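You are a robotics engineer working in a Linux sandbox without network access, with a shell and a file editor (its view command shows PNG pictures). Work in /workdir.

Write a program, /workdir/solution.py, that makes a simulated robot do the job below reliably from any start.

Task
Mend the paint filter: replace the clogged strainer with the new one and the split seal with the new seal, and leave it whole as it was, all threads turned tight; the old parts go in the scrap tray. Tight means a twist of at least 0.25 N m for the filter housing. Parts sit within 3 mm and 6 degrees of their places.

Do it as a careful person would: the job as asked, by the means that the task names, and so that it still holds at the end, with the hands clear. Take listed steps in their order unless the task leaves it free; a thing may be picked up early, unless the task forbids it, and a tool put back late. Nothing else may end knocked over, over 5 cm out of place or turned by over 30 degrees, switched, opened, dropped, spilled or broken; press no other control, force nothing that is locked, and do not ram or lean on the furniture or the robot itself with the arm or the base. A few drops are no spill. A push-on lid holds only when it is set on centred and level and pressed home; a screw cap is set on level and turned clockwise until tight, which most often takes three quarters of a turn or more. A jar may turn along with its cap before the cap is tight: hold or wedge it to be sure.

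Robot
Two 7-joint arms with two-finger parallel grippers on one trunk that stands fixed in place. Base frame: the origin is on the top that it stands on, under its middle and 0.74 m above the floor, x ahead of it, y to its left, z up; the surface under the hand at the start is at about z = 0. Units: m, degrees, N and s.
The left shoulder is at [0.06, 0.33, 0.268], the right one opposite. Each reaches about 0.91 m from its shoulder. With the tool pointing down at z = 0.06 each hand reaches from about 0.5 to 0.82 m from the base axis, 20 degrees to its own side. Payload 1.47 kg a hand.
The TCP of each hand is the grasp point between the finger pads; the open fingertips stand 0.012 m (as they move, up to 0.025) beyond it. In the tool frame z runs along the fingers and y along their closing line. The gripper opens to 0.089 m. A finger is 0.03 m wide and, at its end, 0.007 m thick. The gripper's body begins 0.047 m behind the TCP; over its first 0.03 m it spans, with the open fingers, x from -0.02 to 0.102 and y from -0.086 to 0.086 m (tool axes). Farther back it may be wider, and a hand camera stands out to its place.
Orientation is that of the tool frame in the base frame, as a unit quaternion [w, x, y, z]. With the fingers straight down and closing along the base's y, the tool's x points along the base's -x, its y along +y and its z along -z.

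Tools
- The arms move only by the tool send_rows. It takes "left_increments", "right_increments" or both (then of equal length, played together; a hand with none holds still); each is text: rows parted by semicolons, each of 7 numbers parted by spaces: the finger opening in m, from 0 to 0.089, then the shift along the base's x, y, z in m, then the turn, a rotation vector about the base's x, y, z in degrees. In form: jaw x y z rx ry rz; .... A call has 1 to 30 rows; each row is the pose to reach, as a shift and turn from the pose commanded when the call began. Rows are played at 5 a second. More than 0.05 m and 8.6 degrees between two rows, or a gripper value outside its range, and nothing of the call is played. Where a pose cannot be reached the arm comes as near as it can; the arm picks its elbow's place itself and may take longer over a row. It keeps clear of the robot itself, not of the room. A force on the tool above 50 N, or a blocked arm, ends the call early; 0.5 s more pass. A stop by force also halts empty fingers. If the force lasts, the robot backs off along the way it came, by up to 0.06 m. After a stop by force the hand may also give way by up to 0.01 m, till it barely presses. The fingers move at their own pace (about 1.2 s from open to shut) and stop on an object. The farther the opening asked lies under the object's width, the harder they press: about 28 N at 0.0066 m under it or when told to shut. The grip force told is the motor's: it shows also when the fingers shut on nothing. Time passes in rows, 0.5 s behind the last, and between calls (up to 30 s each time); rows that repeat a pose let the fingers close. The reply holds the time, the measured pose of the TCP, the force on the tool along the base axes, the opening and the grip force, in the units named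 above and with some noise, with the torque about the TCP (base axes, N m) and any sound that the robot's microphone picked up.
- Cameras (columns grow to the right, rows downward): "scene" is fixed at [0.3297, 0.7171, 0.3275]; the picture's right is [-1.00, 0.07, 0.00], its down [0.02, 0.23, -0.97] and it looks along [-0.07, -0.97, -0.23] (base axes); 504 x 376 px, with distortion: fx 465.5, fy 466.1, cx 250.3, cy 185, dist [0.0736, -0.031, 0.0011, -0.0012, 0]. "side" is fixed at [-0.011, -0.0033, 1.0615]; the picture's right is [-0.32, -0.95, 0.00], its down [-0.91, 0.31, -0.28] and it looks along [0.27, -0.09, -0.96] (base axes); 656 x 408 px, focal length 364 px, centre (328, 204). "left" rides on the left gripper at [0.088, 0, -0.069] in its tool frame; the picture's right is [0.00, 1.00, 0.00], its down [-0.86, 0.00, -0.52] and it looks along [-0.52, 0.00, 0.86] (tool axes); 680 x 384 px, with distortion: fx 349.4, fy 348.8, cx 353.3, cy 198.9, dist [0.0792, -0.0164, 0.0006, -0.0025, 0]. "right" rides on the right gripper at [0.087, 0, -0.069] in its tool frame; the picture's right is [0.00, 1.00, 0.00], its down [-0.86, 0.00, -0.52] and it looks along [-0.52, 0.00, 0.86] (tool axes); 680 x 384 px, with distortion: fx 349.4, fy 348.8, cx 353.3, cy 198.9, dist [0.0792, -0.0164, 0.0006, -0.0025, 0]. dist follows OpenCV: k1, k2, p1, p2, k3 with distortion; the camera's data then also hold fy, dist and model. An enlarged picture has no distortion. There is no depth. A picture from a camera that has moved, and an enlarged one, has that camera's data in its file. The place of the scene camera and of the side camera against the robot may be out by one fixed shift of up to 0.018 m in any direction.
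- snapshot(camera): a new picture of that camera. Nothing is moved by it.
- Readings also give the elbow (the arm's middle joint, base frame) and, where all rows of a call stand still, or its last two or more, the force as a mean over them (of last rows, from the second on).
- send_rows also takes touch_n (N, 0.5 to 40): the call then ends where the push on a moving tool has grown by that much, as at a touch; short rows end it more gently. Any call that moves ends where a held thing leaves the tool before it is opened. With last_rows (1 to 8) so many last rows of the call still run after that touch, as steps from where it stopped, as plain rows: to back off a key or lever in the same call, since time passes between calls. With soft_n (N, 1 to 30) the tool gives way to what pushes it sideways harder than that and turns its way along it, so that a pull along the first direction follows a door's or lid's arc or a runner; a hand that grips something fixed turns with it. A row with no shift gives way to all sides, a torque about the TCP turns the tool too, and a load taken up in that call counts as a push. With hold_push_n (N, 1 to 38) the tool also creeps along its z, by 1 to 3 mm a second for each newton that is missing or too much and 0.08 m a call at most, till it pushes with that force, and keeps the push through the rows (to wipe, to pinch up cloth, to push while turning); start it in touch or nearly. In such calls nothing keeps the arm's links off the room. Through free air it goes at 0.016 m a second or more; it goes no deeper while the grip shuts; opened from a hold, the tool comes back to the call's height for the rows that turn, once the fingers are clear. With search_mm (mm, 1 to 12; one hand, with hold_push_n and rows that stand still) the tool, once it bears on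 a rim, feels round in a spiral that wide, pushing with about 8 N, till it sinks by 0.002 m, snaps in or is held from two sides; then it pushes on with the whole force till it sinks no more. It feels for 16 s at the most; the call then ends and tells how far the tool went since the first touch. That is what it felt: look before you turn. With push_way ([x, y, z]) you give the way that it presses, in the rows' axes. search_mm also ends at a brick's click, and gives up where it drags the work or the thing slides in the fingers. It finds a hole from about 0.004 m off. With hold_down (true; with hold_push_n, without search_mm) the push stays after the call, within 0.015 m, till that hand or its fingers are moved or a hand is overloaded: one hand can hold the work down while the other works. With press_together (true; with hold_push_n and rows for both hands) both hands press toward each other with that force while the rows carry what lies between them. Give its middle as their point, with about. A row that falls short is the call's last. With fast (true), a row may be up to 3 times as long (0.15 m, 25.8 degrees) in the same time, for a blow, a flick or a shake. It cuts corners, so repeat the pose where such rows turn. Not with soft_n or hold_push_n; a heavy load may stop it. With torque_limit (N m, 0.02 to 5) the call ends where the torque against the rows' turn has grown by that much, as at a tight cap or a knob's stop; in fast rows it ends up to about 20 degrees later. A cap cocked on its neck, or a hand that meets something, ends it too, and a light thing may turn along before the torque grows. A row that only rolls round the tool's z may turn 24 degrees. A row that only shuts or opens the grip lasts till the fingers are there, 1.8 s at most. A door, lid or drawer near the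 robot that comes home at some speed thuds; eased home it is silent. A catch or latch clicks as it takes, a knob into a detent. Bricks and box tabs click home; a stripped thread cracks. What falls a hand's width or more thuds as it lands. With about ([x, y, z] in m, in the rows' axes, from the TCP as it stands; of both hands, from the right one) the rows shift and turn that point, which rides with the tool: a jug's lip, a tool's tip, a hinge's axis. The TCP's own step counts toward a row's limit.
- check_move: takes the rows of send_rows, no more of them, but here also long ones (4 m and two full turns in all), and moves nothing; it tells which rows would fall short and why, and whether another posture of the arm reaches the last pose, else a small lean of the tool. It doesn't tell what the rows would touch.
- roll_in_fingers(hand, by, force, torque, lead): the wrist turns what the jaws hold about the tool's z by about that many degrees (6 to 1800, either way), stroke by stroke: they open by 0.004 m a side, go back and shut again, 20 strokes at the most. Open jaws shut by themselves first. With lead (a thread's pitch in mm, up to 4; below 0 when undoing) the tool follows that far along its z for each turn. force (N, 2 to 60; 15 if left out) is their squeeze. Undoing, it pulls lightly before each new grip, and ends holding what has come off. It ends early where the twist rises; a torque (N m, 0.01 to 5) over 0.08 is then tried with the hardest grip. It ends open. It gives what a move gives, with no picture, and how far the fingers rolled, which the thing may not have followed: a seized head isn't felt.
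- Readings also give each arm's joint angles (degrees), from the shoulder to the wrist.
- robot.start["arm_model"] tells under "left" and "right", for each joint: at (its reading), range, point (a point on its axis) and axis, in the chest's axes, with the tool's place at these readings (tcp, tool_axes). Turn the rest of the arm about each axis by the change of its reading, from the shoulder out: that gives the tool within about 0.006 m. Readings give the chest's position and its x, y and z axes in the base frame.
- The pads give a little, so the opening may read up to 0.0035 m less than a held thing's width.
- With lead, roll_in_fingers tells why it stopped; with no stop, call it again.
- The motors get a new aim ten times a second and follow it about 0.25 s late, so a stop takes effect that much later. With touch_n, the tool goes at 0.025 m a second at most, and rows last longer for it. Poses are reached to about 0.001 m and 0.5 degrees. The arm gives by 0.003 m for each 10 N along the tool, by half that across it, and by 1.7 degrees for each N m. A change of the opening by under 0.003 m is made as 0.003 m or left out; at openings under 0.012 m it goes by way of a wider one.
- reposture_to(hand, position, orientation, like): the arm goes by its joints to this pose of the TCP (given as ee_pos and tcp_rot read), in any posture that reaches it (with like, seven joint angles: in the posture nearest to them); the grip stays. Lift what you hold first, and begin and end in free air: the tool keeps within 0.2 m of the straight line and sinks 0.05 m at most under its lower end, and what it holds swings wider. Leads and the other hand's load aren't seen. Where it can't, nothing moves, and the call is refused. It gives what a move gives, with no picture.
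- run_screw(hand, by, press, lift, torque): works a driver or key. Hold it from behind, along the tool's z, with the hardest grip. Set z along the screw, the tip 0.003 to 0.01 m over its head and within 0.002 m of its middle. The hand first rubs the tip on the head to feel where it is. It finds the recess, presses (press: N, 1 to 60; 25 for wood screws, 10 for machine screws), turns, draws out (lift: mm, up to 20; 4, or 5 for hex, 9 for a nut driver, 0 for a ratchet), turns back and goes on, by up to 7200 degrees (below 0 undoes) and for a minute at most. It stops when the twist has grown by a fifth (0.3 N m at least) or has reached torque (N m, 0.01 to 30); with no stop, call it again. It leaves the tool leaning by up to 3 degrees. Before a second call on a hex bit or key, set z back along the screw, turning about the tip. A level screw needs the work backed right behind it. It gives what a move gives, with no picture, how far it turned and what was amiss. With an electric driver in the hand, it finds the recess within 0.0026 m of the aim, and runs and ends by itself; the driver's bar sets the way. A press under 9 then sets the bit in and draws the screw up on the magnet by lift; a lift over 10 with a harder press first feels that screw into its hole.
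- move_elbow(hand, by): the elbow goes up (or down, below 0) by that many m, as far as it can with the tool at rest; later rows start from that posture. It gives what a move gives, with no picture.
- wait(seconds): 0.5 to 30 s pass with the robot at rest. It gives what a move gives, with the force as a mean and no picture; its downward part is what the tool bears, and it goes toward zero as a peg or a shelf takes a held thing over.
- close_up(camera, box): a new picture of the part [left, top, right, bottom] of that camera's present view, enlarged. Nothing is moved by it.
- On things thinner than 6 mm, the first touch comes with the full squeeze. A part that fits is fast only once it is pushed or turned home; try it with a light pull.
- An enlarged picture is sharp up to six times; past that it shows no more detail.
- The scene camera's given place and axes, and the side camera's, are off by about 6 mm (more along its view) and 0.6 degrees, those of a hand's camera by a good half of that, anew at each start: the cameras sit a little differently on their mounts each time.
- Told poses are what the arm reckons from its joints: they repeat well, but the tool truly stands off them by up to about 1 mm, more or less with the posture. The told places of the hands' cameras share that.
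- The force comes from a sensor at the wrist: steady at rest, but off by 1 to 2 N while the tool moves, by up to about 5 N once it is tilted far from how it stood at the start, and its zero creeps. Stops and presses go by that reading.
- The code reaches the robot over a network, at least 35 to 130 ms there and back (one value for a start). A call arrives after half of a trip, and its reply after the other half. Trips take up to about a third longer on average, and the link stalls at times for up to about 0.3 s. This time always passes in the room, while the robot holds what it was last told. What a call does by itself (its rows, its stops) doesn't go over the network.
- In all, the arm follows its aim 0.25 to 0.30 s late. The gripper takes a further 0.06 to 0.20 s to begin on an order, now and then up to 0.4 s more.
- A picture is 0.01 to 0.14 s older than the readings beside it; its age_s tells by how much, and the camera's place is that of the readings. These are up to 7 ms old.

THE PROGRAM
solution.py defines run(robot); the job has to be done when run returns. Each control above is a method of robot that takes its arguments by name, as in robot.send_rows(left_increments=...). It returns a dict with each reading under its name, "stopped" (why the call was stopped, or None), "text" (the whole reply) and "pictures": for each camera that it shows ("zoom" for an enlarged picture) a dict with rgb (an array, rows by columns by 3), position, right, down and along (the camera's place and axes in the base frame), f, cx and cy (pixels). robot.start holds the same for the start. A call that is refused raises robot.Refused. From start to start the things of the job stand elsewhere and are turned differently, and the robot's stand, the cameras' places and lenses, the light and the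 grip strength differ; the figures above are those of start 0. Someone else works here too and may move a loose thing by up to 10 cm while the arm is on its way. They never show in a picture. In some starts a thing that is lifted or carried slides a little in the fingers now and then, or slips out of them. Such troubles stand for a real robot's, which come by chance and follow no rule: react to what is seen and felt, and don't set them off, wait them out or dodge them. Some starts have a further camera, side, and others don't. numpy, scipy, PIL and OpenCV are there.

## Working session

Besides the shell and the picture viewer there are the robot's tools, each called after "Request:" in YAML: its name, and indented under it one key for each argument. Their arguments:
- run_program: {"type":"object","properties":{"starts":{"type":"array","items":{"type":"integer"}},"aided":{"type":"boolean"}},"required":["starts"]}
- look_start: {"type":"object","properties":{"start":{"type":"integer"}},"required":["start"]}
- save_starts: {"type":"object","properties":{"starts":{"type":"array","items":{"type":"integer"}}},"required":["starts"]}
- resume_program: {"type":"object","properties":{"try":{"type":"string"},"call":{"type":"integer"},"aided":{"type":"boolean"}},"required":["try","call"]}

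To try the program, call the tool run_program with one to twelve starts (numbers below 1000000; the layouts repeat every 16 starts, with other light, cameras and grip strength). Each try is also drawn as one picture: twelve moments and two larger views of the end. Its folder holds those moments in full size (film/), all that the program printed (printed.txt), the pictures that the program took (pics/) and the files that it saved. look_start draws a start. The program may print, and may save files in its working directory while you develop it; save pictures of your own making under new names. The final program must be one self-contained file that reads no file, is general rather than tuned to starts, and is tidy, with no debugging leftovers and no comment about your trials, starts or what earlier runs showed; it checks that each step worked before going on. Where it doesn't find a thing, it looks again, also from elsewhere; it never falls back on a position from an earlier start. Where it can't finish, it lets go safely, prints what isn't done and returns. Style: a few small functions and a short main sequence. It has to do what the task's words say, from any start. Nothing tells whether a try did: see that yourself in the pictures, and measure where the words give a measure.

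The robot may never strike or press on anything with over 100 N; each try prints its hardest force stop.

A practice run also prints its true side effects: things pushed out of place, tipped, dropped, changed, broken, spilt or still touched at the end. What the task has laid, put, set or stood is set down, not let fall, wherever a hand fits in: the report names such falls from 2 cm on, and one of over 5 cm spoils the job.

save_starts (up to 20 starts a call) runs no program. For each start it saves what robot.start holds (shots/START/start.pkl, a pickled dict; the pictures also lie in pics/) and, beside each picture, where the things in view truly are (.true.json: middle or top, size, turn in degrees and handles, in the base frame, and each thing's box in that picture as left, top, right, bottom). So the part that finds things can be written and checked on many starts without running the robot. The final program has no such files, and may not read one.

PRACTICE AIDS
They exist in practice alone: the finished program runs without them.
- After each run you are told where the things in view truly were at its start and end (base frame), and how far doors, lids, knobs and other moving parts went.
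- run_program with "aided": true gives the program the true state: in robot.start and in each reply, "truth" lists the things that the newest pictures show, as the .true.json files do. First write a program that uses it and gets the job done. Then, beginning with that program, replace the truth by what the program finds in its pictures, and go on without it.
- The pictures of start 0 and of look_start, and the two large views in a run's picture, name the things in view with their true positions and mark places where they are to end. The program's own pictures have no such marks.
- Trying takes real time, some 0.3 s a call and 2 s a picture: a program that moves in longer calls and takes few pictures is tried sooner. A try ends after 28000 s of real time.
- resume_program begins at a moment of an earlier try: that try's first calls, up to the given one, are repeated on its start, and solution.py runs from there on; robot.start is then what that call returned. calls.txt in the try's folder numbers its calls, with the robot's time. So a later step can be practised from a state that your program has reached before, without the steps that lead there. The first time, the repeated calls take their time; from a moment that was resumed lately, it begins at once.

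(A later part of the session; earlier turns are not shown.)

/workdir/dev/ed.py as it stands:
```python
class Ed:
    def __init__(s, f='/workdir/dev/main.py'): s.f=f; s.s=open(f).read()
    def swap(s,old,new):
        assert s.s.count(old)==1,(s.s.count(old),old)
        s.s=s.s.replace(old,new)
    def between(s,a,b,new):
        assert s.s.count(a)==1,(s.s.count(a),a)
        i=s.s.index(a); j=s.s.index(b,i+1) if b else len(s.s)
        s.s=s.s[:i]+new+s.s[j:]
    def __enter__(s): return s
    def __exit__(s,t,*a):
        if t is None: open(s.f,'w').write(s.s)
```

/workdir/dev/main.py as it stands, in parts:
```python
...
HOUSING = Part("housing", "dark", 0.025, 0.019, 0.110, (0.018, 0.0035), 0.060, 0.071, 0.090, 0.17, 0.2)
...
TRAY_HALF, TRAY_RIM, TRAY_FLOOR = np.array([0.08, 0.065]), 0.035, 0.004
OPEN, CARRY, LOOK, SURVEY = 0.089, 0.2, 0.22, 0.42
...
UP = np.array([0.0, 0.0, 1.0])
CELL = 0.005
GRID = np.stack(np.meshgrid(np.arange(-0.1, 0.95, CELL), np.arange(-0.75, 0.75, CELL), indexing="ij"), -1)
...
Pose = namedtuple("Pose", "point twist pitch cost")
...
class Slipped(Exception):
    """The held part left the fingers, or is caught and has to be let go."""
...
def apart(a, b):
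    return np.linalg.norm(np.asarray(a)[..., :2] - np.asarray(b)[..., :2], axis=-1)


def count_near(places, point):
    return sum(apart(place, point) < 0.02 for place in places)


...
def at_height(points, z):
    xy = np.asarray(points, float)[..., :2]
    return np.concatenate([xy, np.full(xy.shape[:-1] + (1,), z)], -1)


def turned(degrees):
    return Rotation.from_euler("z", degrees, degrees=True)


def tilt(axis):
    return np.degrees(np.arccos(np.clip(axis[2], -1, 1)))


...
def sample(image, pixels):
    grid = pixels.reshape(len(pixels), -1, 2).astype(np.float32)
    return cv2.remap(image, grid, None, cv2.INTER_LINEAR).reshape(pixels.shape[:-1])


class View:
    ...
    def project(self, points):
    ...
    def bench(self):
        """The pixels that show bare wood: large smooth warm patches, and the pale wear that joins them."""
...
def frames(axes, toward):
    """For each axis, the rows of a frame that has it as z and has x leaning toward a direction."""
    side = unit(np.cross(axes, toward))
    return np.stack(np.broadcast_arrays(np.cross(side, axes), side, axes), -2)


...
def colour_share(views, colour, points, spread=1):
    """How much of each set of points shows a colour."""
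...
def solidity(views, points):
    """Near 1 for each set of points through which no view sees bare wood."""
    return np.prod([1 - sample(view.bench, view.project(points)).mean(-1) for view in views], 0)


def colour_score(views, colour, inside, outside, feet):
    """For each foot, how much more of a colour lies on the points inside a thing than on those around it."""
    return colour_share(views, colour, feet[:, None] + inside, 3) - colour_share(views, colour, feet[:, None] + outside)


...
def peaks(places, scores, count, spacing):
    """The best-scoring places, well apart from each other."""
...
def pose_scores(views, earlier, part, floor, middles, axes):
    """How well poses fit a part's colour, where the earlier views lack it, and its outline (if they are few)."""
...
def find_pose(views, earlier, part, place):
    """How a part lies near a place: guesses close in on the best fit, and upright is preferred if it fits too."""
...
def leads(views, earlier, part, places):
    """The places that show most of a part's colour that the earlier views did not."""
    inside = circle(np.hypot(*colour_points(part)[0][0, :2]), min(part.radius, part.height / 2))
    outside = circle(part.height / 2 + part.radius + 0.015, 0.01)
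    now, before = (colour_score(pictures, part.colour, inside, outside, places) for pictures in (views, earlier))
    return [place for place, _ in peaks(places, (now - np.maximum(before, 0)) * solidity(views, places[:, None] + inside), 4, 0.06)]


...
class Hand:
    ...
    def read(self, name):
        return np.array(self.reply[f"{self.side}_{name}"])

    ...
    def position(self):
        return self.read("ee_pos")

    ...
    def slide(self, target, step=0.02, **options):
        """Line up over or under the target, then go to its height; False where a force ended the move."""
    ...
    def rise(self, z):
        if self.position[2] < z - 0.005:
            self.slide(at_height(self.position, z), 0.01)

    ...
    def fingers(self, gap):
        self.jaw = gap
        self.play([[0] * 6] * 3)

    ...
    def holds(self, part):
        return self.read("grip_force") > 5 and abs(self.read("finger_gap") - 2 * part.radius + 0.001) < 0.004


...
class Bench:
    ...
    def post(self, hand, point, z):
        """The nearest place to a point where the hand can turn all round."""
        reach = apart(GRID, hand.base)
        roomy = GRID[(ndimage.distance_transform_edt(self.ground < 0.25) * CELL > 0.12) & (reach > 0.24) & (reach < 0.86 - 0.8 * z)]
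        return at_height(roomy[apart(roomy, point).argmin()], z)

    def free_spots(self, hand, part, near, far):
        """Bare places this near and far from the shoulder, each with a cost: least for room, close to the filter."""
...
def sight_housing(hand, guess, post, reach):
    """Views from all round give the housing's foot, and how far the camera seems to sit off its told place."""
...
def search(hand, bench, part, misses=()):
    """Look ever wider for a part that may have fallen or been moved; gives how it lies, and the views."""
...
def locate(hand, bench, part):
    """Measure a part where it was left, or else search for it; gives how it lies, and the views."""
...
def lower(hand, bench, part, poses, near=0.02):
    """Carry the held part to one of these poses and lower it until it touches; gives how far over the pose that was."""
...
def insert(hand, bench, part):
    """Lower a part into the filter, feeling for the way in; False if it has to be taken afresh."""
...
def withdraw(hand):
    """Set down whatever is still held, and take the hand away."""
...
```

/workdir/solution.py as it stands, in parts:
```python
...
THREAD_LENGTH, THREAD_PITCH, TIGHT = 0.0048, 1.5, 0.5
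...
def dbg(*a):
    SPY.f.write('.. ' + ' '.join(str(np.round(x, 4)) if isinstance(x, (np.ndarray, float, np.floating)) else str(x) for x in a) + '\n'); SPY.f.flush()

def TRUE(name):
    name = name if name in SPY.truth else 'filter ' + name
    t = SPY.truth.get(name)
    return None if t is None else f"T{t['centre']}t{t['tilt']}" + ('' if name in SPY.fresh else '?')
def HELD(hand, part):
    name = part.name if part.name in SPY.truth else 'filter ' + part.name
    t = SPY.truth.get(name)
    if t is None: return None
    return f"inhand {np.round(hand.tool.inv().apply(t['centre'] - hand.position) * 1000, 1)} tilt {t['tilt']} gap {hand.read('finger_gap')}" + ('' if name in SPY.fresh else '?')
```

```bash
cd /workdir/dev && cat > /tmp/tidy.py <<'EOF'
import sys; sys.path.insert(0,'/workdir/dev')
from ed import Ed
with Ed() as e:
    e.swap('''ROUNDS = ((400, 25, 0.004), (600, 5, 0.002), (100, 20, 0.002), (50, 30, 0.0015), (20, 50, 0.001), (10, 50, 0.0005), (1, 1, 0))''',
'''ROUNDS = ((400, 25, 0.004), (600, 5, 0.002), (100, 20, 0.002), (50, 30, 0.0015), (20, 50, 0.001), (10, 50, 0.0005),
          (1, 1, 0))''')
    e.swap('''    points = [[x, sign * (gap / 2 + out), tip - up] for x in (-0.016, 0, 0.016) for sign in (-1, 1) for out, up in finger]''',
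'''    points = [[x, sign * (gap / 2 + out), tip - up]
              for x in (-0.016, 0, 0.016) for sign in (-1, 1) for out, up in finger]''')
    e.swap('''        shade = np.percentile(self.light, 75) - self.light
''','''        shade = np.percentile(self.light, 75) - self.light
        grain = ndimage.gaussian_filter(self.steepness, 2)
''')
    e.swap('''np.min([ndimage.gaussian_filter(self.steepness, 2) / 0.02 - 1, 2''','''np.min([grain / 0.02 - 1, 2''')
    e.swap('''            bare = ndimage.binary_propagation(bare, mask=ndimage.binary_opening(plain & (pale | (warm > 0.14)), iterations=3))
''','''            woody = ndimage.binary_opening(plain & (pale | (warm > 0.14)), iterations=3)
            bare = ndimage.binary_propagation(bare, mask=woody)
''')
    e.swap('''            edges.append((np.stack(np.broadcast_arrays(radius * limb, radius * across, steps), -1), UP, shown & (limb < 1)))
    for z, faces_eye in ((0, level < 0), (part.height, level > part.height))[:bool(part.bore) * (1 if part.knob else 2)]:
''','''            side = np.stack(np.broadcast_arrays(radius * limb, radius * across, steps), -1)
            edges.append((side, UP, shown & (limb < 1)))
    open_ends = 0 if not part.bore else 1 if part.knob else 2
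    for z, faces_eye in ((0, level < 0), (part.height, level > part.height))[:open_ends]:
''')
    e.swap('''    shades = [sample(view.light, view.project(middle + wall @ frames(axis, view.eye - middle))).mean(0) for view in views]
''','''    shades = [sample(view.light, view.project(middle + wall @ frames(axis, view.eye - middle))).mean(0)
              for view in views]
''')
    e.swap('''    scores = colour_share(views, part.colour, points) * solidity(views, points) / (1 + np.minimum(floating, 0.01) / 0.04)
''','''    scores = colour_share(views, part.colour, points) * solidity(views, points)
    scores = scores / (1 + np.minimum(floating, 0.01) / 0.04)
''')
    e.swap('''        ratio = pose_scores(views, earlier, part, floor, upright[None], UP[None])[0] / score
        dbg('  ratio', ratio, tilt(axis), middle[2] - upright[2])
        if ratio > 0.4:
''','''        if pose_scores(views, earlier, part, floor, upright[None], UP[None])[0] > 0.4 * score:
''')
    e.swap('''    return [place for place, _ in peaks(places, (now - np.maximum(before, 0)) * solidity(views, places[:, None] + inside), 4, 0.06)]
''','''    scores = (now - np.maximum(before, 0)) * solidity(views, places[:, None] + inside)
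    return [place for place, _ in peaks(places, scores, 4, 0.06)]
''')
    e.swap('''        scores = np.array([colour_score(views, "red", turned(yaw + turn).apply(inside), turned(yaw + turn).apply(outside),
                                        centre + shifts) for turn in turns])
''','''        scores = np.array([colour_score(views, "red", turned(yaw + turn).apply(inside),
                                        turned(yaw + turn).apply(outside), centre + shifts) for turn in turns])
''')
    e.swap('''                heights = np.maximum(heights, (foot[2] + part.height + 0.005) * (apart(GRID, foot) < part.radius + 0.004))
''','''                covered = apart(GRID, foot) < part.radius + 0.004
                heights = np.maximum(heights, (foot[2] + part.height + 0.005) * covered)
''')
    e.swap('''            failed = sum(apart(pose.point, other.point) < 0.012 and abs(pose.twist - other.twist) < 15 and pose.pitch == other.pitch
                         for other in self.blocked)
''','''            failed = sum(apart(pose.point, other.point) < 0.012 and abs(pose.twist - other.twist) < 15
                         for other in self.blocked if pose.pitch == other.pitch)
''')
    e.swap('''        ranked = sorted(poses, key=cost)
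        dbg('  poses', part.name, len(ranked), [(round(p.twist), round(p.pitch), round(float(cost(p)), 3)) for p in ranked[:3]])
        return ranked
''','''        return sorted(poses, key=cost)
''')
    e.swap('''        reach = apart(GRID, hand.base)
        roomy = GRID[(ndimage.distance_transform_edt(self.ground < 0.25) * CELL > 0.12) & (reach > 0.24) & (reach < 0.86 - 0.8 * z)]
''','''        reach, room = apart(GRID, hand.base), ndimage.distance_transform_edt(self.ground < 0.25) * CELL
        roomy = GRID[(room > 0.12) & (reach > 0.24) & (reach < 0.86 - 0.8 * z)]
''')
    e.swap('''        spots = [at_height(centre + turned(yaw).apply(corner * [x, y, 0]), TRAY_FLOOR) for x in (-1, 1) for y in (-1, 0, 1)]
''','''        spots = [at_height(centre + turned(yaw).apply(corner * [x, y, 0]), TRAY_FLOOR)
                 for x in (-1, 1) for y in (-1, 0, 1)]
''')
    e.swap('''    rough, hand.bias = sight_housing(hand, bench.axis, bench.post(hand, bench.axis, LOOK + HOUSING.seat + HOUSING.height), 0.016)
''','''    far = bench.post(hand, bench.axis, LOOK + HOUSING.seat + HOUSING.height)
    rough, hand.bias = sight_housing(hand, bench.axis, far, 0.016)
''')
    e.swap('''        rough = [find_pose(views, earlier, part, place) for place in leads(views, earlier, part, area) + [at_height(bench.axis, part.seat)]]
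''','''        places = [*leads(views, earlier, part, area), at_height(bench.axis, part.seat)]
        rough = [find_pose(views, earlier, part, place) for place in places]
''')
    e.swap('''    find = max(finds, key=lambda find: find.score / (0.04 + apart(find.middle, last) ** 2) / 2 ** count_near(misses, find.middle))
''','''    doubts = [(0.04 + apart(find.middle, last) ** 2) * 2 ** count_near(misses, find.middle) for find in finds]
    find = finds[np.argmax([find.score / doubt for find, doubt in zip(finds, doubts)])]
''')
    e.swap('''    spots = [(spot, cost + 0.5 * (apart(spot, middle) < 0.08)) for spot, cost in bench.free_spots(hand, part, 0.38, 0.58)[::3]]
    lower(hand, bench, part, [Pose(at_height(spot, height), twist, pitch, cost) for spot, cost in spots for twist in (-90, -65, 65, 90)])
''','''    poses = [Pose(at_height(spot, height), twist, pitch, cost + 0.5 * (apart(spot, middle) < 0.08))
             for spot, cost in bench.free_spots(hand, part, 0.38, 0.58)[::3] for twist in (-90, -65, 65, 90)]
    lower(hand, bench, part, poses)
''')
    e.swap('''            (score, middle, axis, _), views = search(hand, bench, part, misses) if attempt else locate(hand, bench, part)
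''','''            find, views = search(hand, bench, part, misses) if attempt else locate(hand, bench, part)
            score, middle, axis, _ = find
''')
    e.swap('''        print(f"Stopped: {trouble}. Not done:", ", ".join(f"{put.__name__.replace('_', ' ')} the {part.name}" for part, put in steps))
''','''        left = ", ".join(f"{put.__name__.replace('_', ' ')} the {part.name}" for part, put in steps)
        print(f"Stopped: {trouble}. Not done: {left}.")
''')
    e.swap('''class Slipped(Exception):
''','''class Slipped(Trouble):
''')
    e.swap('''        if "left the tool" in (reply["stopped"] or ""):
            raise Slipped
''','''        if "left the tool" in (reply["stopped"] or ""):
            raise Slipped("the part left the fingers")
''')
    e.swap('''    if hand.position[2] < z - 0.04:
        raise Slipped
''','''    if hand.position[2] < z - 0.04:
        raise Slipped("the hand was held back")
''')
    e.swap('''    if not hand.holds(part):
        raise Slipped
''','''    if not hand.holds(part):
        raise Slipped("the part is no longer held")
''')
    e.between('def withdraw(hand):','STEPS = [','''def withdraw(hand):
    """Set down whatever is still held, and take the hand away."""
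    with suppress(Slipped, hand.robot.Refused):
        if hand.read("grip_force") > 5 and hand.read("finger_gap") > 0.005:
            hand.slide(at_height(hand.position, 0.02), 0.005, touch_n=4)
    with suppress(Slipped, hand.robot.Refused):
        hand.fingers(min(hand.read("finger_gap") + 0.012, OPEN))
        hand.rise(SURVEY)


''')
EOF
python3 /tmp/tidy.py && cat > clean.sh <<'EOF'
#!/bin/bash
cd /workdir/dev; grep -v '^ *dbg(' main.py | python3 -c "import sys;print(sys.stdin.read().rstrip())" > /workdir/solution.py
python3 -c "import ast;ast.parse(open('/workdir/solution.py').read())"
grep -nE "dbg|TRUE|HELD|truth|open\(|pickle" /workdir/solution.py; awk 'length>120{print NR": "length}' /workdir/solution.py; wc -l /workdir/solution.py
EOF
chmod +x clean.sh && ./clean.sh && python3 - <<'EOF'
import ast,re
src=open('/workdir/solution.py').read()
t=ast.parse(src)
names=[n.id for n in ast.walk(t) if isinstance(n,ast.Name) and isinstance(n.ctx,ast.Load)]+[n.attr for n in ast.walk(t) if isinstance(n,ast.Attribute) and isinstance(n.ctx,ast.Load)]
for n in ast.walk(t):
    if isinstance(n,(ast.FunctionDef,ast.ClassDef)) and n.name not in names: print('unused def',n.name)
    if isinstance(n,ast.FunctionDef):
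        st={x.id for x in ast.walk(n) if isinstance(x,ast.Name) and isinstance(x.ctx,ast.Store)}|{a.arg for a in n.args.args}
        ld={x.id for x in ast.walk(n) if isinstance(x,ast.Name) and isinstance(x.ctx,ast.Load)}
        if st-ld-{'_','self'}: print(n.name,'unused',st-ld-{'_','self'})
for n in t.body:
    if isinstance(n,ast.Assign):
        for x in ast.walk(n):
            if isinstance(x,ast.Name) and isinstance(x.ctx,ast.Store) and x.id not in names: print('unused const',x.id)
EOF
```

```text
947 /workdir/solution.py
unused def run
unused def __init__
unused def __init__
unused def __init__
```

Request:
run_program:
  starts: [1000]
  aided: false

```text
start 1000: the program ran to its end; ended at 855 s after 387 calls; force stops 0; side effects: none; picture: runs/031_start1000/film.png
truly, at the start (base frame, m): new seal middle [0.45, 0.015, 0.005], turned -160.0 degrees; new strainer middle [0.423, 0.266, 0.035], turned 136.0 degrees; filter housing middle [0.375, 0.092, 0.117], turned -135.0 degrees; split seal middle [0.375, 0.092, 0.056], turned -135.0 degrees; scrap tray top [0.541, 0.207, 0.004], turned -31.0 degrees
truly, at the end (base frame, m): new seal middle [0.375, 0.092, 0.056], turned -118.0 degrees; new strainer middle [0.374, 0.091, 0.106], turned -141.0 degrees; filter retainer middle [0.374, 0.091, 0.152], turned 159.0 degrees; filter housing middle [0.375, 0.092, 0.117], turned -47.0 degrees; clogged strainer middle [0.598, 0.201, 0.039], turned 169.0 degrees; split seal middle [0.511, 0.225, 0.009], turned -51.0 degrees; scrap tray top [0.541, 0.207, 0.004], turned -31.0 degrees
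```

View /workdir/runs/031_start1000/film.png

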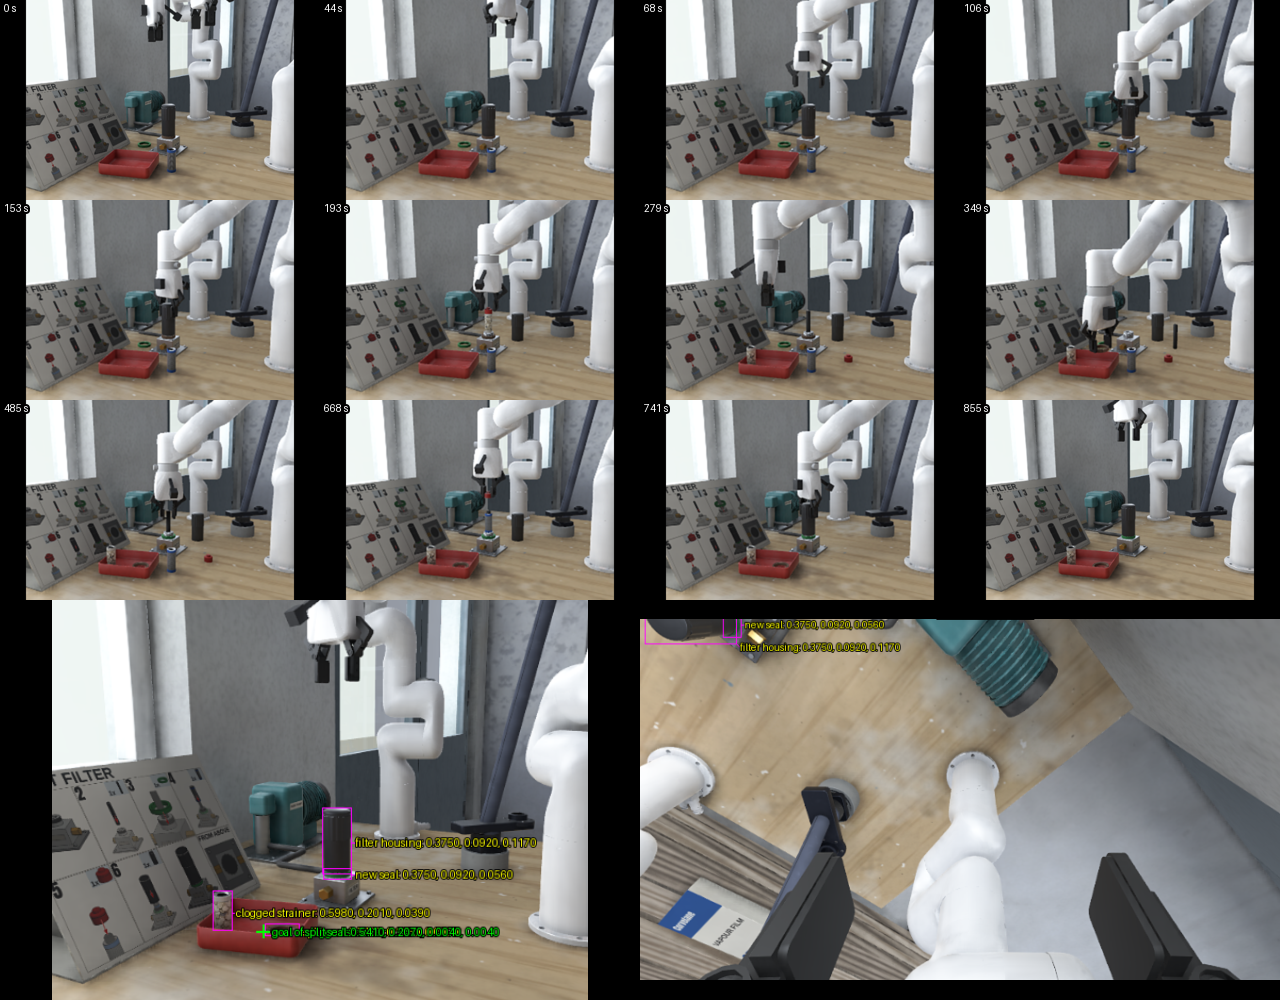

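```bash
cd /workdir/runs/031_start1000; ls; cat printed.txt; tail -12 calls.txt | cut -c1-220
```

```text
calls.txt
film
film.png
pics
printed.txt
solution.py
376 795.8 s send_rows
377 804.7 s roll_in_fingers
378 806.1 s send_rows
379 808.5 s send_rows
380 817.0 s roll_in_fingers
381 818.7 s send_rows
382 821.1 s send_rows
383 829.6 s roll_in_fingers
384 831.2 s send_rows
385 833.7 s send_rows
386 848.9 s roll_in_fingers
387 855.4 s send_rows
```

```bash
cd /workdir/runs/030_start110; grep -E "roll_in_fingers" log.txt | tail -3 | cut -c1-900; tail -4 log.txt | cut -c1-400; echo; for r in /workdir/runs/02[6-9]*; do grep -E "roll_in_fingers" $r/log.txt | tail -1 | sed -E 's/.*Tz=([-0-9.]*).*q=\[[^]]*\]/Tz=\1/' | cut -c1-300; done
```

```text
#335 t=756.7 roll_in_fingers ['left', 150, 1.5, 30, 0.5] p=[0.5203, 0.0513, 0.1463] F=[-0.1, -0.1, 0.4] Tz=0.0 gap=0.0729 g=0.0 q=[12, 19, 21, 108, -8, 55, -70] fingers rolled: 150.0 | strokes: 2
#338 t=769.3 roll_in_fingers ['left', 150, 1.5, 30, 0.5] p=[0.5203, 0.0503, 0.146] F=[-0.1, -0.1, 0.3] Tz=0.0 gap=0.0729 g=0.0 q=[12, 19, 22, 108, -8, 55, -70] fingers rolled: 150.0 | strokes: 2
#341 t=800.0 roll_in_fingers ['left', 150, 1.5, 30, 0.5] p=[0.5201, 0.0507, 0.1454] F=[-0.3, 0.0, 0.3] Tz=0.0 gap=0.0723 g=0.1 q=[25, 18, 7, 108, -3, 54, 38] fingers rolled: 88.0 | strokes: 4 | stopped: the twist at the wrist rose to the torque asked for
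#340 t=773.1 send_rows ['0.06600 0.00000 0.00000 0.00000 0.00000 0.00000 149.60000 /9'] p=[0.5202, 0.0507, 0.1456] F=[-0.1, -0.1, 0.2] Tz=0.0 gap=0.066 g=0.0 q=[29, 18, 2, 108, -1, 54, 74] 
#341 t=800.0 roll_in_fingers ['left', 150, 1.5, 30, 0.5] p=[0.5201, 0.0507, 0.1454] F=[-0.3, 0.0, 0.3] Tz=0.0 gap=0.0723 g=0.1 q=[25, 18, 7, 108, -3, 54, 38] fingers rolled: 88.0 | strokes: 4 | stopped: the twist at the wrist rose to the torque asked for
.. tight 1138.0 True
#342 t=806.4 send_rows ['0.06600 0.00000 0.00000 0.27460 -0.12413 0.22419 -0.00021 /29'] p=[0.5198, 0.0507, 0.4196] F=[-0.3, 0.2, 0.3] Tz=-0.01 gap=0.0663 g=0.1 q=[25, 17, 8, 63, -3, 100, 38] 

Tz=0.01 fingers rolled: 193.0 | strokes: 3 | stopped: the twist at the wrist rose to the torque asked for
Tz=-0.01 fingers rolled: 181.0 | strokes: 4 | stopped: the twist at the wrist rose to the torque asked for
Tz=-0.03 fingers rolled: 183.0 | strokes: 3 | stopped: the twist at the wrist rose to the torque asked for
Tz=0.01 fingers rolled: 239.0 | strokes: 6 | stopped: the twist at the wrist rose to the torque asked for
Tz=0.02 fingers rolled: 179.0 | strokes: 4 | stopped: the twist at the wrist rose to the torque asked for
Tz=0.02 fingers rolled: 214.0 | strokes: 4 | stopped: the twist at the wrist rose to the torque asked for
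Tz=-0.01 fingers rolled: 232.0 | strokes: 6 | stopped: the twist at the wrist rose to the torque asked for
Tz=-0.02 fingers rolled: 342.0 | strokes: 7 | stopped: the twist at the wrist rose to the torque asked for
Tz=0.02 fingers rolled: 194.0 | strokes: 4 | stopped: the twist at the wrist rose to the torque asked for
Tz=0.01 fingers rolled: 154.0 | strokes: 3 | stopped: the twist at the wrist rose to the torque asked for
Tz=0.01 the left forearm leant on something, up to 33 N | hardest press of base, trunk or arm so far: 52 N | fingers rolled: 30.0 | strokes: 2 | stopped: the twist at the wrist rose to the torque asked for
Tz=-0.05 hardest press of base, trunk or arm so far: 58 N | fingers rolled: 176.0 | strokes: 3 | stopped: the twist at the wrist rose to the torque asked for
```

```bash
cd /workdir/runs; cat */log.txt 2>/dev/null | grep -E "roll_in_fingers" | grep -oE "stopped: .*" | sed -E 's/[0-9.]+/N/g' | sort | uniq -c | sort -rn | head; echo; cat */log.txt 2>/dev/null | grep -oE "stopped: [^|]*" | sed -E 's/[0-9.]+/N/g' | sort | uniq -c | sort -rn | head -20; echo; grep -h "^.. tight" */log.txt | awk '{print $3,$4}' | sort -n | awk '{printf "%s ", $0} END{print ""}' | cut -c1-1800
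```

```text
     37 stopped: the twist at the wrist rose to the torque asked for
     32 stopped: it has come off its thread and is still held
      2 stopped: the arm was blocked (forearm on something outside); the commanded pose is now the measured one | fingers rolled: N | strokes: N
      2 stopped: it turns too hard, or the strokes slip, at about N N m
      1 stopped: the grip shut on nothing

     37 stopped: the twist at the wrist rose to the torque asked for
     32 stopped: it has come off its thread and is still held
      2 stopped: the arm was blocked (forearm on something outside); the commanded pose is now the measured one 
      2 stopped: it turns too hard, or the strokes slip, at about N N m
      1 stopped: the grip shut on nothing

1054.0 True 1055.0 True 1062.0 True 1067.0 True 1068.0 True 1070.0 True 1075.0 True 1076.0 True 1078.0 True 1079.0 True 1081.0 True 1083.0 True 1083.0 True 1086.0 True 1087.0 True 1088.0 the 1093.0 True 1094.0 True 1096.0 True 1114.0 True 1119.0 True 1132.0 True 1132.0 True 1138.0 True 1139.0 True 1145.0 the 1189.0 True 1242.0 True 1258.0 True 
```

```bash
cd /workdir/runs; grep -E "turns too hard|shut on nothing|arm was blocked \(fore" */log.txt | sed -E 's/ p=.*q=\[[^]]*\]//' | cut -c1-260; echo; for r in 0[0-3]*; do f=$r/log.txt; [ -f $f ] && grep -oE " g=[0-9.]+" $f | sed 's/ g=//' | sort -n | tail -1; done | sort -n | uniq -c | awk '{printf "%s ", $2}'
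```

```text
018_start33/log.txt:#62 t=277.9 roll_in_fingers ['left', -900, np.float64(-1.5), 30] fingers rolled: -219.0 | strokes: 5 | stopped: it turns too hard, or the strokes slip, at about 0.89 N m
018_start45/log.txt:#58 t=208.0 roll_in_fingers ['left', -900, np.float64(-1.5), 30] fingers rolled: -387.0 | strokes: 5 | stopped: it turns too hard, or the strokes slip, at about 0.79 N m
018_start45/log.txt:#59 t=250.6 roll_in_fingers ['left', -900, np.float64(-1.5), 30] fingers rolled: -206.0 | strokes: 5 | stopped: the grip shut on nothing
029_start94/log.txt:#384 t=872.2 roll_in_fingers ['left', 900, 1.5, 30, 0.5] the left forearm leant on something, up to 37 N | hardest press of base, trunk or arm so far: 32 N | stopped: the arm was blocked (forearm on something outside); the commanded pose is
029_start94/log.txt:#385 t=880.1 roll_in_fingers ['left', 900, 1.5, 30, 0.5] the left forearm leant on something, up to 52 N | hardest press of base, trunk or arm so far: 52 N | stopped: the arm was blocked (forearm on something outside); the commanded pose is

0.1 0.2 23.6 24.5 24.7 25.4 25.5 26.3 26.4 26.5 27.4 27.5 27.6 27.7 28.0 28.1 28.2 28.3 28.4 28.5 28.6 28.7 28.8 28.9 29.2 
```

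```bash
cd /workdir/dev && python3 - <<'EOF'
from ed import Ed
with Ed() as e:
    e.swap('''if "rose" in (self.reply["stopped"] or ""):''','''if "rose to the torque" in (self.reply["stopped"] or ""):''')
    e.swap('''    hand.rise(SURVEY)
    return True
''','''    hand.rise(SURVEY)
    print(f"The housing is tight: its twist rose to {TIGHT} N m after {rolled:.0f} degrees.")
    return True
''')
EOF
./clean.sh; tail -25 /workdir/solution.py; cp /workdir/solution.py /workdir/dev/final_v1.py
```

```text
948 /workdir/solution.py
    with suppress(Slipped, hand.robot.Refused):
        if hand.read("grip_force") > 5 and hand.read("finger_gap") > 0.005:
            hand.slide(at_height(hand.position, 0.02), 0.005, touch_n=4)
    with suppress(Slipped, hand.robot.Refused):
        hand.fingers(min(hand.read("finger_gap") + 0.012, OPEN))
        hand.rise(SURVEY)


STEPS = [(HOUSING, take_off), (RETAINER, park), (OLD_STRAINER, scrap), (CORE, park), (OLD_SEAL, scrap),
         (NEW_SEAL, insert), (CORE, insert), (NEW_STRAINER, insert), (RETAINER, insert), (HOUSING, screw_on)]


def run(robot):
    hand, steps = None, list(STEPS)
    try:
        hand, bench = survey(robot)
        centre_on_filter(hand, bench)
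        while steps:
            move(hand, bench, *steps[0])
            steps.pop(0)
    except (Trouble, robot.Refused) as trouble:
        if hand:
            withdraw(hand)
        left = ", ".join(f"{put.__name__.replace('_', ' ')} the {part.name}" for part, put in steps)
        print(f"Stopped: {trouble}. Not done: {left}.")
```

Request:
run_program:
  starts: [1001,1002,1003,1004,1005,1006,1007,1008,1009,1010,1011,1012]
  aided: false

```text
start 1001: the program ran to its end; ended at 786 s after 341 calls; force stops 0; side effects: none; picture: runs/032_start1001/film.png
truly, at the start (base frame, m): new seal middle [0.409, 0.119, 0.005], turned -58.0 degrees; new strainer middle [0.451, 0.044, 0.035], turned -110.0 degrees; filter housing middle [0.52, 0.05, 0.117], turned 0.0 degrees; split seal middle [0.52, 0.05, 0.056], turned 0.0 degrees; scrap tray top [0.18, -0.04, 0.004], turned 0.0 degrees; leaflet middle [0.402, 0.332, 0.133], turned -3.0 degrees
truly, at the end (base frame, m): new seal middle [0.52, 0.05, 0.056], turned 165.0 degrees; new strainer middle [0.521, 0.051, 0.106], turned -179.0 degrees; filter housing middle [0.52, 0.05, 0.117], turned 78.0 degrees; clogged strainer middle [0.229, -0.005, 0.039], turned -13.0 degrees; split seal middle [0.149, -0.044, 0.009], turned 35.0 degrees; scrap tray top [0.18, -0.04, 0.004], turned 0.0 degrees
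The housing is tight: its twist rose to 0.5 N m after 1167 degrees.

start 1002: the program ran to its end; ended at 779 s after 342 calls; force stops 0; side effects: none; picture: runs/032_start1002/film.png
truly, at the start (base frame, m): new seal middle [0.219, -0.035, 0.005], turned 63.0 degrees; new strainer middle [0.319, -0.189, 0.035], turned 66.0 degrees; filter housing middle [0.25, -0.22, 0.117], turned -90.0 degrees; split seal middle [0.25, -0.22, 0.056], turned -90.0 degrees; scrap tray top [0.16, 0.12, 0.004], turned -90.0 degrees; leaflet middle [0.509, -0.142, 0.133], turned -85.0 degrees; scrap tray middle [0.16, 0.12, 0.018], turned -90.0 degrees
truly, at the end (base frame, m): new seal middle [0.25, -0.221, 0.056], turned -166.0 degrees; new strainer middle [0.25, -0.22, 0.106], turned -93.0 degrees; filter housing middle [0.25, -0.22, 0.117], turned 158.0 degrees; clogged strainer middle [0.197, 0.163, 0.039], turned -73.0 degrees; split seal middle [0.159, 0.081, 0.009], turned 153.0 degrees; scrap tray top [0.16, 0.12, 0.004], turned -90.0 degrees; leaflet middle [0.509, -0.142, 0.133], turned -85.0 degrees
The housing is tight: its twist rose to 0.5 N m after 1081 degrees.

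start 1003: the program ran to its end; ended at 1441 s after 726 calls; force stops 0; side effects: none; picture: runs/032_start1003/film.png
truly, at the start (base frame, m): new seal middle [0.382, 0.05, 0.005], turned 55.0 degrees; new strainer middle [0.376, -0.23, 0.035], turned 21.0 degrees; filter housing middle [0.403, -0.12, 0.117], turned -45.0 degrees; split seal middle [0.403, -0.12, 0.056], turned -45.0 degrees; scrap tray top [0.214, -0.035, 0.004], turned -59.0 degrees; leaflet middle [0.465, 0.2, 0.133], turned -50.0 degrees; scrap tray middle [0.214, -0.035, 0.018], turned -59.0 degrees
truly, at the end (base frame, m): new seal middle [0.404, -0.12, 0.056], turned 123.0 degrees; new strainer middle [0.404, -0.12, 0.106], turned -65.0 degrees; filter housing middle [0.403, -0.12, 0.117], turned 47.0 degrees; clogged strainer middle [0.221, 0.021, 0.039], turned -48.0 degrees; split seal middle [0.23, -0.068, 0.009], turned -38.0 degrees; scrap tray top [0.214, -0.035, 0.004], turned -59.0 degrees
The housing is tight: its twist rose to 0.5 N m after 1070 degrees.

start 1004: the program ran to its end; ended at 779 s after 343 calls; force stops 0; side effects: none; picture: runs/032_start1004/film.png
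truly, at the start (base frame, m): new seal middle [0.33, -0.036, 0.005], turned -1.0 degrees; new strainer middle [0.37, -0.148, 0.035], turned -133.0 degrees; filter housing middle [0.3, -0.17, 0.117], turned -90.0 degrees; split seal middle [0.3, -0.17, 0.056], turned -90.0 degrees; scrap tray top [0.154, 0.035, 0.004], turned -7.0 degrees; leaflet middle [0.517, 0.075, 0.133], turned -86.0 degrees; scrap tray middle [0.154, 0.035, 0.018], turned -7.0 degrees
truly, at the end (base frame, m): new seal middle [0.301, -0.169, 0.056], turned -43.0 degrees; new strainer middle [0.3, -0.169, 0.106], turned -100.0 degrees; filter housing middle [0.3, -0.17, 0.117], turned 4.0 degrees; clogged strainer middle [0.109, 0.073, 0.039], turned -86.0 degrees; split seal middle [0.185, 0.031, 0.009], turned 77.0 degrees; scrap tray top [0.154, 0.035, 0.004], turned -7.0 degrees
The housing is tight: its twist rose to 0.5 N m after 1094 degrees.

start 1005: the program ran to its end; ended at 772 s after 341 calls; force stops 0; side effects: none; picture: runs/032_start1005/film.png
truly, at the start (base frame, m): new seal middle [0.374, 0.039, 0.005], turned -134.0 degrees; new strainer middle [0.607, -0.044, 0.035], turned -73.0 degrees; filter housing middle [0.57, 0.05, 0.117], turned 0.0 degrees; split seal middle [0.57, 0.05, 0.056], turned 0.0 degrees; scrap tray top [0.385, -0.113, 0.004], turned -24.0 degrees; leaflet middle [0.488, 0.335, 0.133], turned -3.0 degrees; scrap tray middle [0.385, -0.113, 0.018], turned -24.0 degrees
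truly, at the end (base frame, m): new seal middle [0.571, 0.05, 0.056], turned -131.0 degrees; new strainer middle [0.571, 0.049, 0.106], turned -57.0 degrees; filter housing middle [0.57, 0.05, 0.117], turned -6.0 degrees; clogged strainer middle [0.416, -0.16, 0.039], turned 6.0 degrees; split seal middle [0.355, -0.1, 0.009], turned -117.0 degrees; scrap tray top [0.385, -0.113, 0.004], turned -24.0 degrees; leaflet middle [0.488, 0.335, 0.133], turned -3.0 degrees
The housing is tight: its twist rose to 0.5 N m after 1080 degrees.

start 1006: the program ran to its end; ended at 792 s after 342 calls; force stops 0; side effects: none; picture: runs/032_start1006/film.png
truly, at the start (base frame, m): new seal middle [0.556, 0.144, 0.005], turned -56.0 degrees; new strainer middle [0.335, -0.177, 0.035], turned -99.0 degrees; filter housing middle [0.52, 0.05, 0.117], turned 0.0 degrees; split seal middle [0.52, 0.05, 0.056], turned 0.0 degrees; scrap tray top [0.18, -0.04, 0.004], turned 0.0 degrees; leaflet middle [0.421, 0.341, 0.133], turned -1.0 degrees
truly, at the end (base frame, m): new seal middle [0.52, 0.051, 0.056], turned -36.0 degrees; new strainer middle [0.52, 0.05, 0.106], turned -88.0 degrees; filter retainer middle [0.52, 0.051, 0.152], turned 41.0 degrees; filter housing middle [0.52, 0.05, 0.117], turned 59.0 degrees; clogged strainer middle [0.135, -0.004, 0.039], turned -177.0 degrees; split seal middle [0.214, -0.04, 0.009], turned 154.0 degrees; scrap tray top [0.18, -0.04, 0.004], turned 0.0 degrees
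The housing is tight: its twist rose to 0.5 N m after 1070 degrees.

start 1007: the program ran to its end; ended at 785 s after 340 calls; force stops 0; side effects: none; picture: runs/032_start1007/film.png
truly, at the start (base frame, m): new seal middle [0.339, 0.068, 0.005], turned 24.0 degrees; new strainer middle [0.434, 0.14, 0.035], turned -127.0 degrees; filter housing middle [0.47, 0.05, 0.117], turned 0.0 degrees; split seal middle [0.47, 0.05, 0.056], turned 0.0 degrees; scrap tray top [0.176, -0.072, 0.004], turned -18.0 degrees; leaflet middle [0.358, 0.327, 0.133], turned 5.0 degrees
truly, at the end (base frame, m): new seal middle [0.47, 0.05, 0.056], turned 73.0 degrees; new strainer middle [0.469, 0.05, 0.106], turned -114.0 degrees; filter retainer middle [0.469, 0.051, 0.152], turned -120.0 degrees; filter housing middle [0.47, 0.05, 0.117], turned 90.0 degrees; clogged strainer middle [0.142, -0.028, 0.039], turned -62.0 degrees; split seal middle [0.211, -0.086, 0.009], turned 154.0 degrees; scrap tray top [0.176, -0.072, 0.004], turned -18.0 degrees; leaflet middle [0.358, 0.327, 0.133], turned 5.0 degrees
The housing is tight: its twist rose to 0.5 N m after 1070 degrees.

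start 1008: the program ran to its end; ended at 811 s after 342 calls; force stops 0; side effects: none; picture: runs/032_start1008/film.png
truly, at the start (base frame, m): new seal middle [0.158, -0.12, 0.005], turned -99.0 degrees; new strainer middle [0.338, -0.218, 0.035], turned -60.0 degrees; filter housing middle [0.25, -0.22, 0.117], turned -90.0 degrees; split seal middle [0.25, -0.22, 0.056], turned -90.0 degrees; scrap tray top [0.16, 0.12, 0.004], turned -90.0 degrees; leaflet middle [0.538, 0.039, 0.133], turned -93.0 degrees; scrap tray middle [0.16, 0.12, 0.018], turned -90.0 degrees
truly, at the end (base frame, m): new seal middle [0.25, -0.22, 0.056], turned 118.0 degrees; new strainer middle [0.251, -0.22, 0.106], turned 2.0 degrees; filter retainer middle [0.25, -0.221, 0.152], turned -60.0 degrees; filter housing middle [0.25, -0.22, 0.117], turned 70.0 degrees; clogged strainer middle [0.199, 0.163, 0.039], turned -70.0 degrees; split seal middle [0.161, 0.083, 0.009], turned 164.0 degrees; scrap tray top [0.16, 0.12, 0.004], turned -90.0 degrees
The housing is tight: its twist rose to 0.5 N m after 1079 degrees.

start 1009: the program ran to its end; ended at 989 s after 451 calls; force stops 0; side effects: none; picture: runs/032_start1009/film.png
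truly, at the start (base frame, m): new seal middle [0.585, -0.059, 0.005], turned 26.0 degrees; new strainer middle [0.349, 0.003, 0.035], turned -29.0 degrees; filter housing middle [0.57, 0.05, 0.117], turned 0.0 degrees; split seal middle [0.57, 0.05, 0.056], turned 0.0 degrees; scrap tray top [0.23, -0.04, 0.004], turned 0.0 degrees; scrap tray middle [0.23, -0.04, 0.018], turned 0.0 degrees; leaflet middle [0.721, 0.194, 0.235], turned -36.0 degrees
truly, at the end (base frame, m): new seal middle [0.57, 0.049, 0.056], turned -37.0 degrees; new strainer middle [0.571, 0.05, 0.106], turned -19.0 degrees; filter housing middle [0.57, 0.05, 0.117], turned -115.0 degrees; clogged strainer middle [0.183, -0.007, 0.039], turned -31.0 degrees; split seal middle [0.266, -0.038, 0.009], turned 86.0 degrees; scrap tray top [0.23, -0.04, 0.004], turned 0.0 degrees; leaflet middle [0.725, 0.188, 0.234], turned -37.0 degrees
The housing is tight: its twist rose to 0.5 N m after 1070 degrees.

start 1010: the program ran to its end; ended at 843 s after 390 calls; force stops 0; side effects: none; picture: runs/032_start1010/film.png
truly, at the start (base frame, m): new seal middle [0.456, 0.297, 0.005], turned 96.0 degrees; new strainer middle [0.476, 0.183, 0.035], turned -28.0 degrees; filter housing middle [0.375, 0.092, 0.117], turned -135.0 degrees; split seal middle [0.375, 0.092, 0.056], turned -135.0 degrees; scrap tray top [0.551, 0.396, 0.004], turned -135.0 degrees; scrap tray middle [0.551, 0.396, 0.018], turned -135.0 degrees; leaflet middle [0.701, 0.088, 0.133], turned -127.0 degrees
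truly, at the end (base frame, m): new seal middle [0.376, 0.091, 0.056], turned -53.0 degrees; new strainer middle [0.376, 0.091, 0.106], turned 164.0 degrees; filter retainer middle [0.376, 0.091, 0.152], turned 115.0 degrees; filter housing middle [0.375, 0.092, 0.117], turned -50.0 degrees; clogged strainer middle [0.561, 0.449, 0.039], turned 5.0 degrees; split seal middle [0.532, 0.37, 0.009], turned -63.0 degrees; scrap tray top [0.551, 0.396, 0.004], turned -135.0 degrees
The housing is tight: its twist rose to 0.5 N m after 1070 degrees.

start 1011: the program ran to its end; ended at 828 s after 352 calls; force stops 0; side effects: none; picture: runs/032_start1011/film.png
truly, at the start (base frame, m): new seal middle [0.283, -0.075, 0.005], turned -53.0 degrees; new strainer middle [0.157, -0.093, 0.035], turned -43.0 degrees; filter housing middle [0.25, -0.22, 0.117], turned -90.0 degrees; split seal middle [0.25, -0.22, 0.056], turned -90.0 degrees; scrap tray top [0.16, 0.12, 0.004], turned -90.0 degrees; leaflet middle [0.496, -0.028, 0.133], turned -89.0 degrees; scrap tray middle [0.16, 0.12, 0.018], turned -90.0 degrees
truly, at the end (base frame, m): new seal middle [0.251, -0.221, 0.056], turned -113.0 degrees; filter housing middle [0.25, -0.22, 0.117], turned -70.0 degrees; clogged strainer middle [0.196, 0.165, 0.039], turned -142.0 degrees; split seal middle [0.161, 0.083, 0.009], turned 23.0 degrees; scrap tray top [0.16, 0.12, 0.004], turned -90.0 degrees
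The housing is tight: its twist rose to 0.5 N m after 1520 degrees.

start 1012: the program ran to its end; ended at 827 s after 372 calls; force stops 0; side effects: none; picture: runs/032_start1012/film.png
truly, at the start (base frame, m): new seal middle [0.514, 0.173, 0.005], turned 148.0 degrees; new strainer middle [0.415, 0.195, 0.035], turned 124.0 degrees; filter housing middle [0.375, 0.092, 0.117], turned -135.0 degrees; split seal middle [0.375, 0.092, 0.056], turned -135.0 degrees; scrap tray top [0.38, 0.379, 0.004], turned -35.0 degrees; scrap tray middle [0.38, 0.379, 0.018], turned -35.0 degrees
truly, at the end (base frame, m): new seal middle [0.375, 0.093, 0.056], turned 29.0 degrees; new strainer middle [0.376, 0.093, 0.106], turned 88.0 degrees; filter retainer middle [0.375, 0.091, 0.152], turned -135.0 degrees; filter housing middle [0.375, 0.092, 0.117], turned 137.0 degrees; clogged strainer middle [0.322, 0.374, 0.039], turned -58.0 degrees; split seal middle [0.409, 0.361, 0.009], turned -103.0 degrees; scrap tray top [0.38, 0.379, 0.004], turned -35.0 degrees
The housing is tight: its twist rose to 0.5 N m after 1080 degrees.
```

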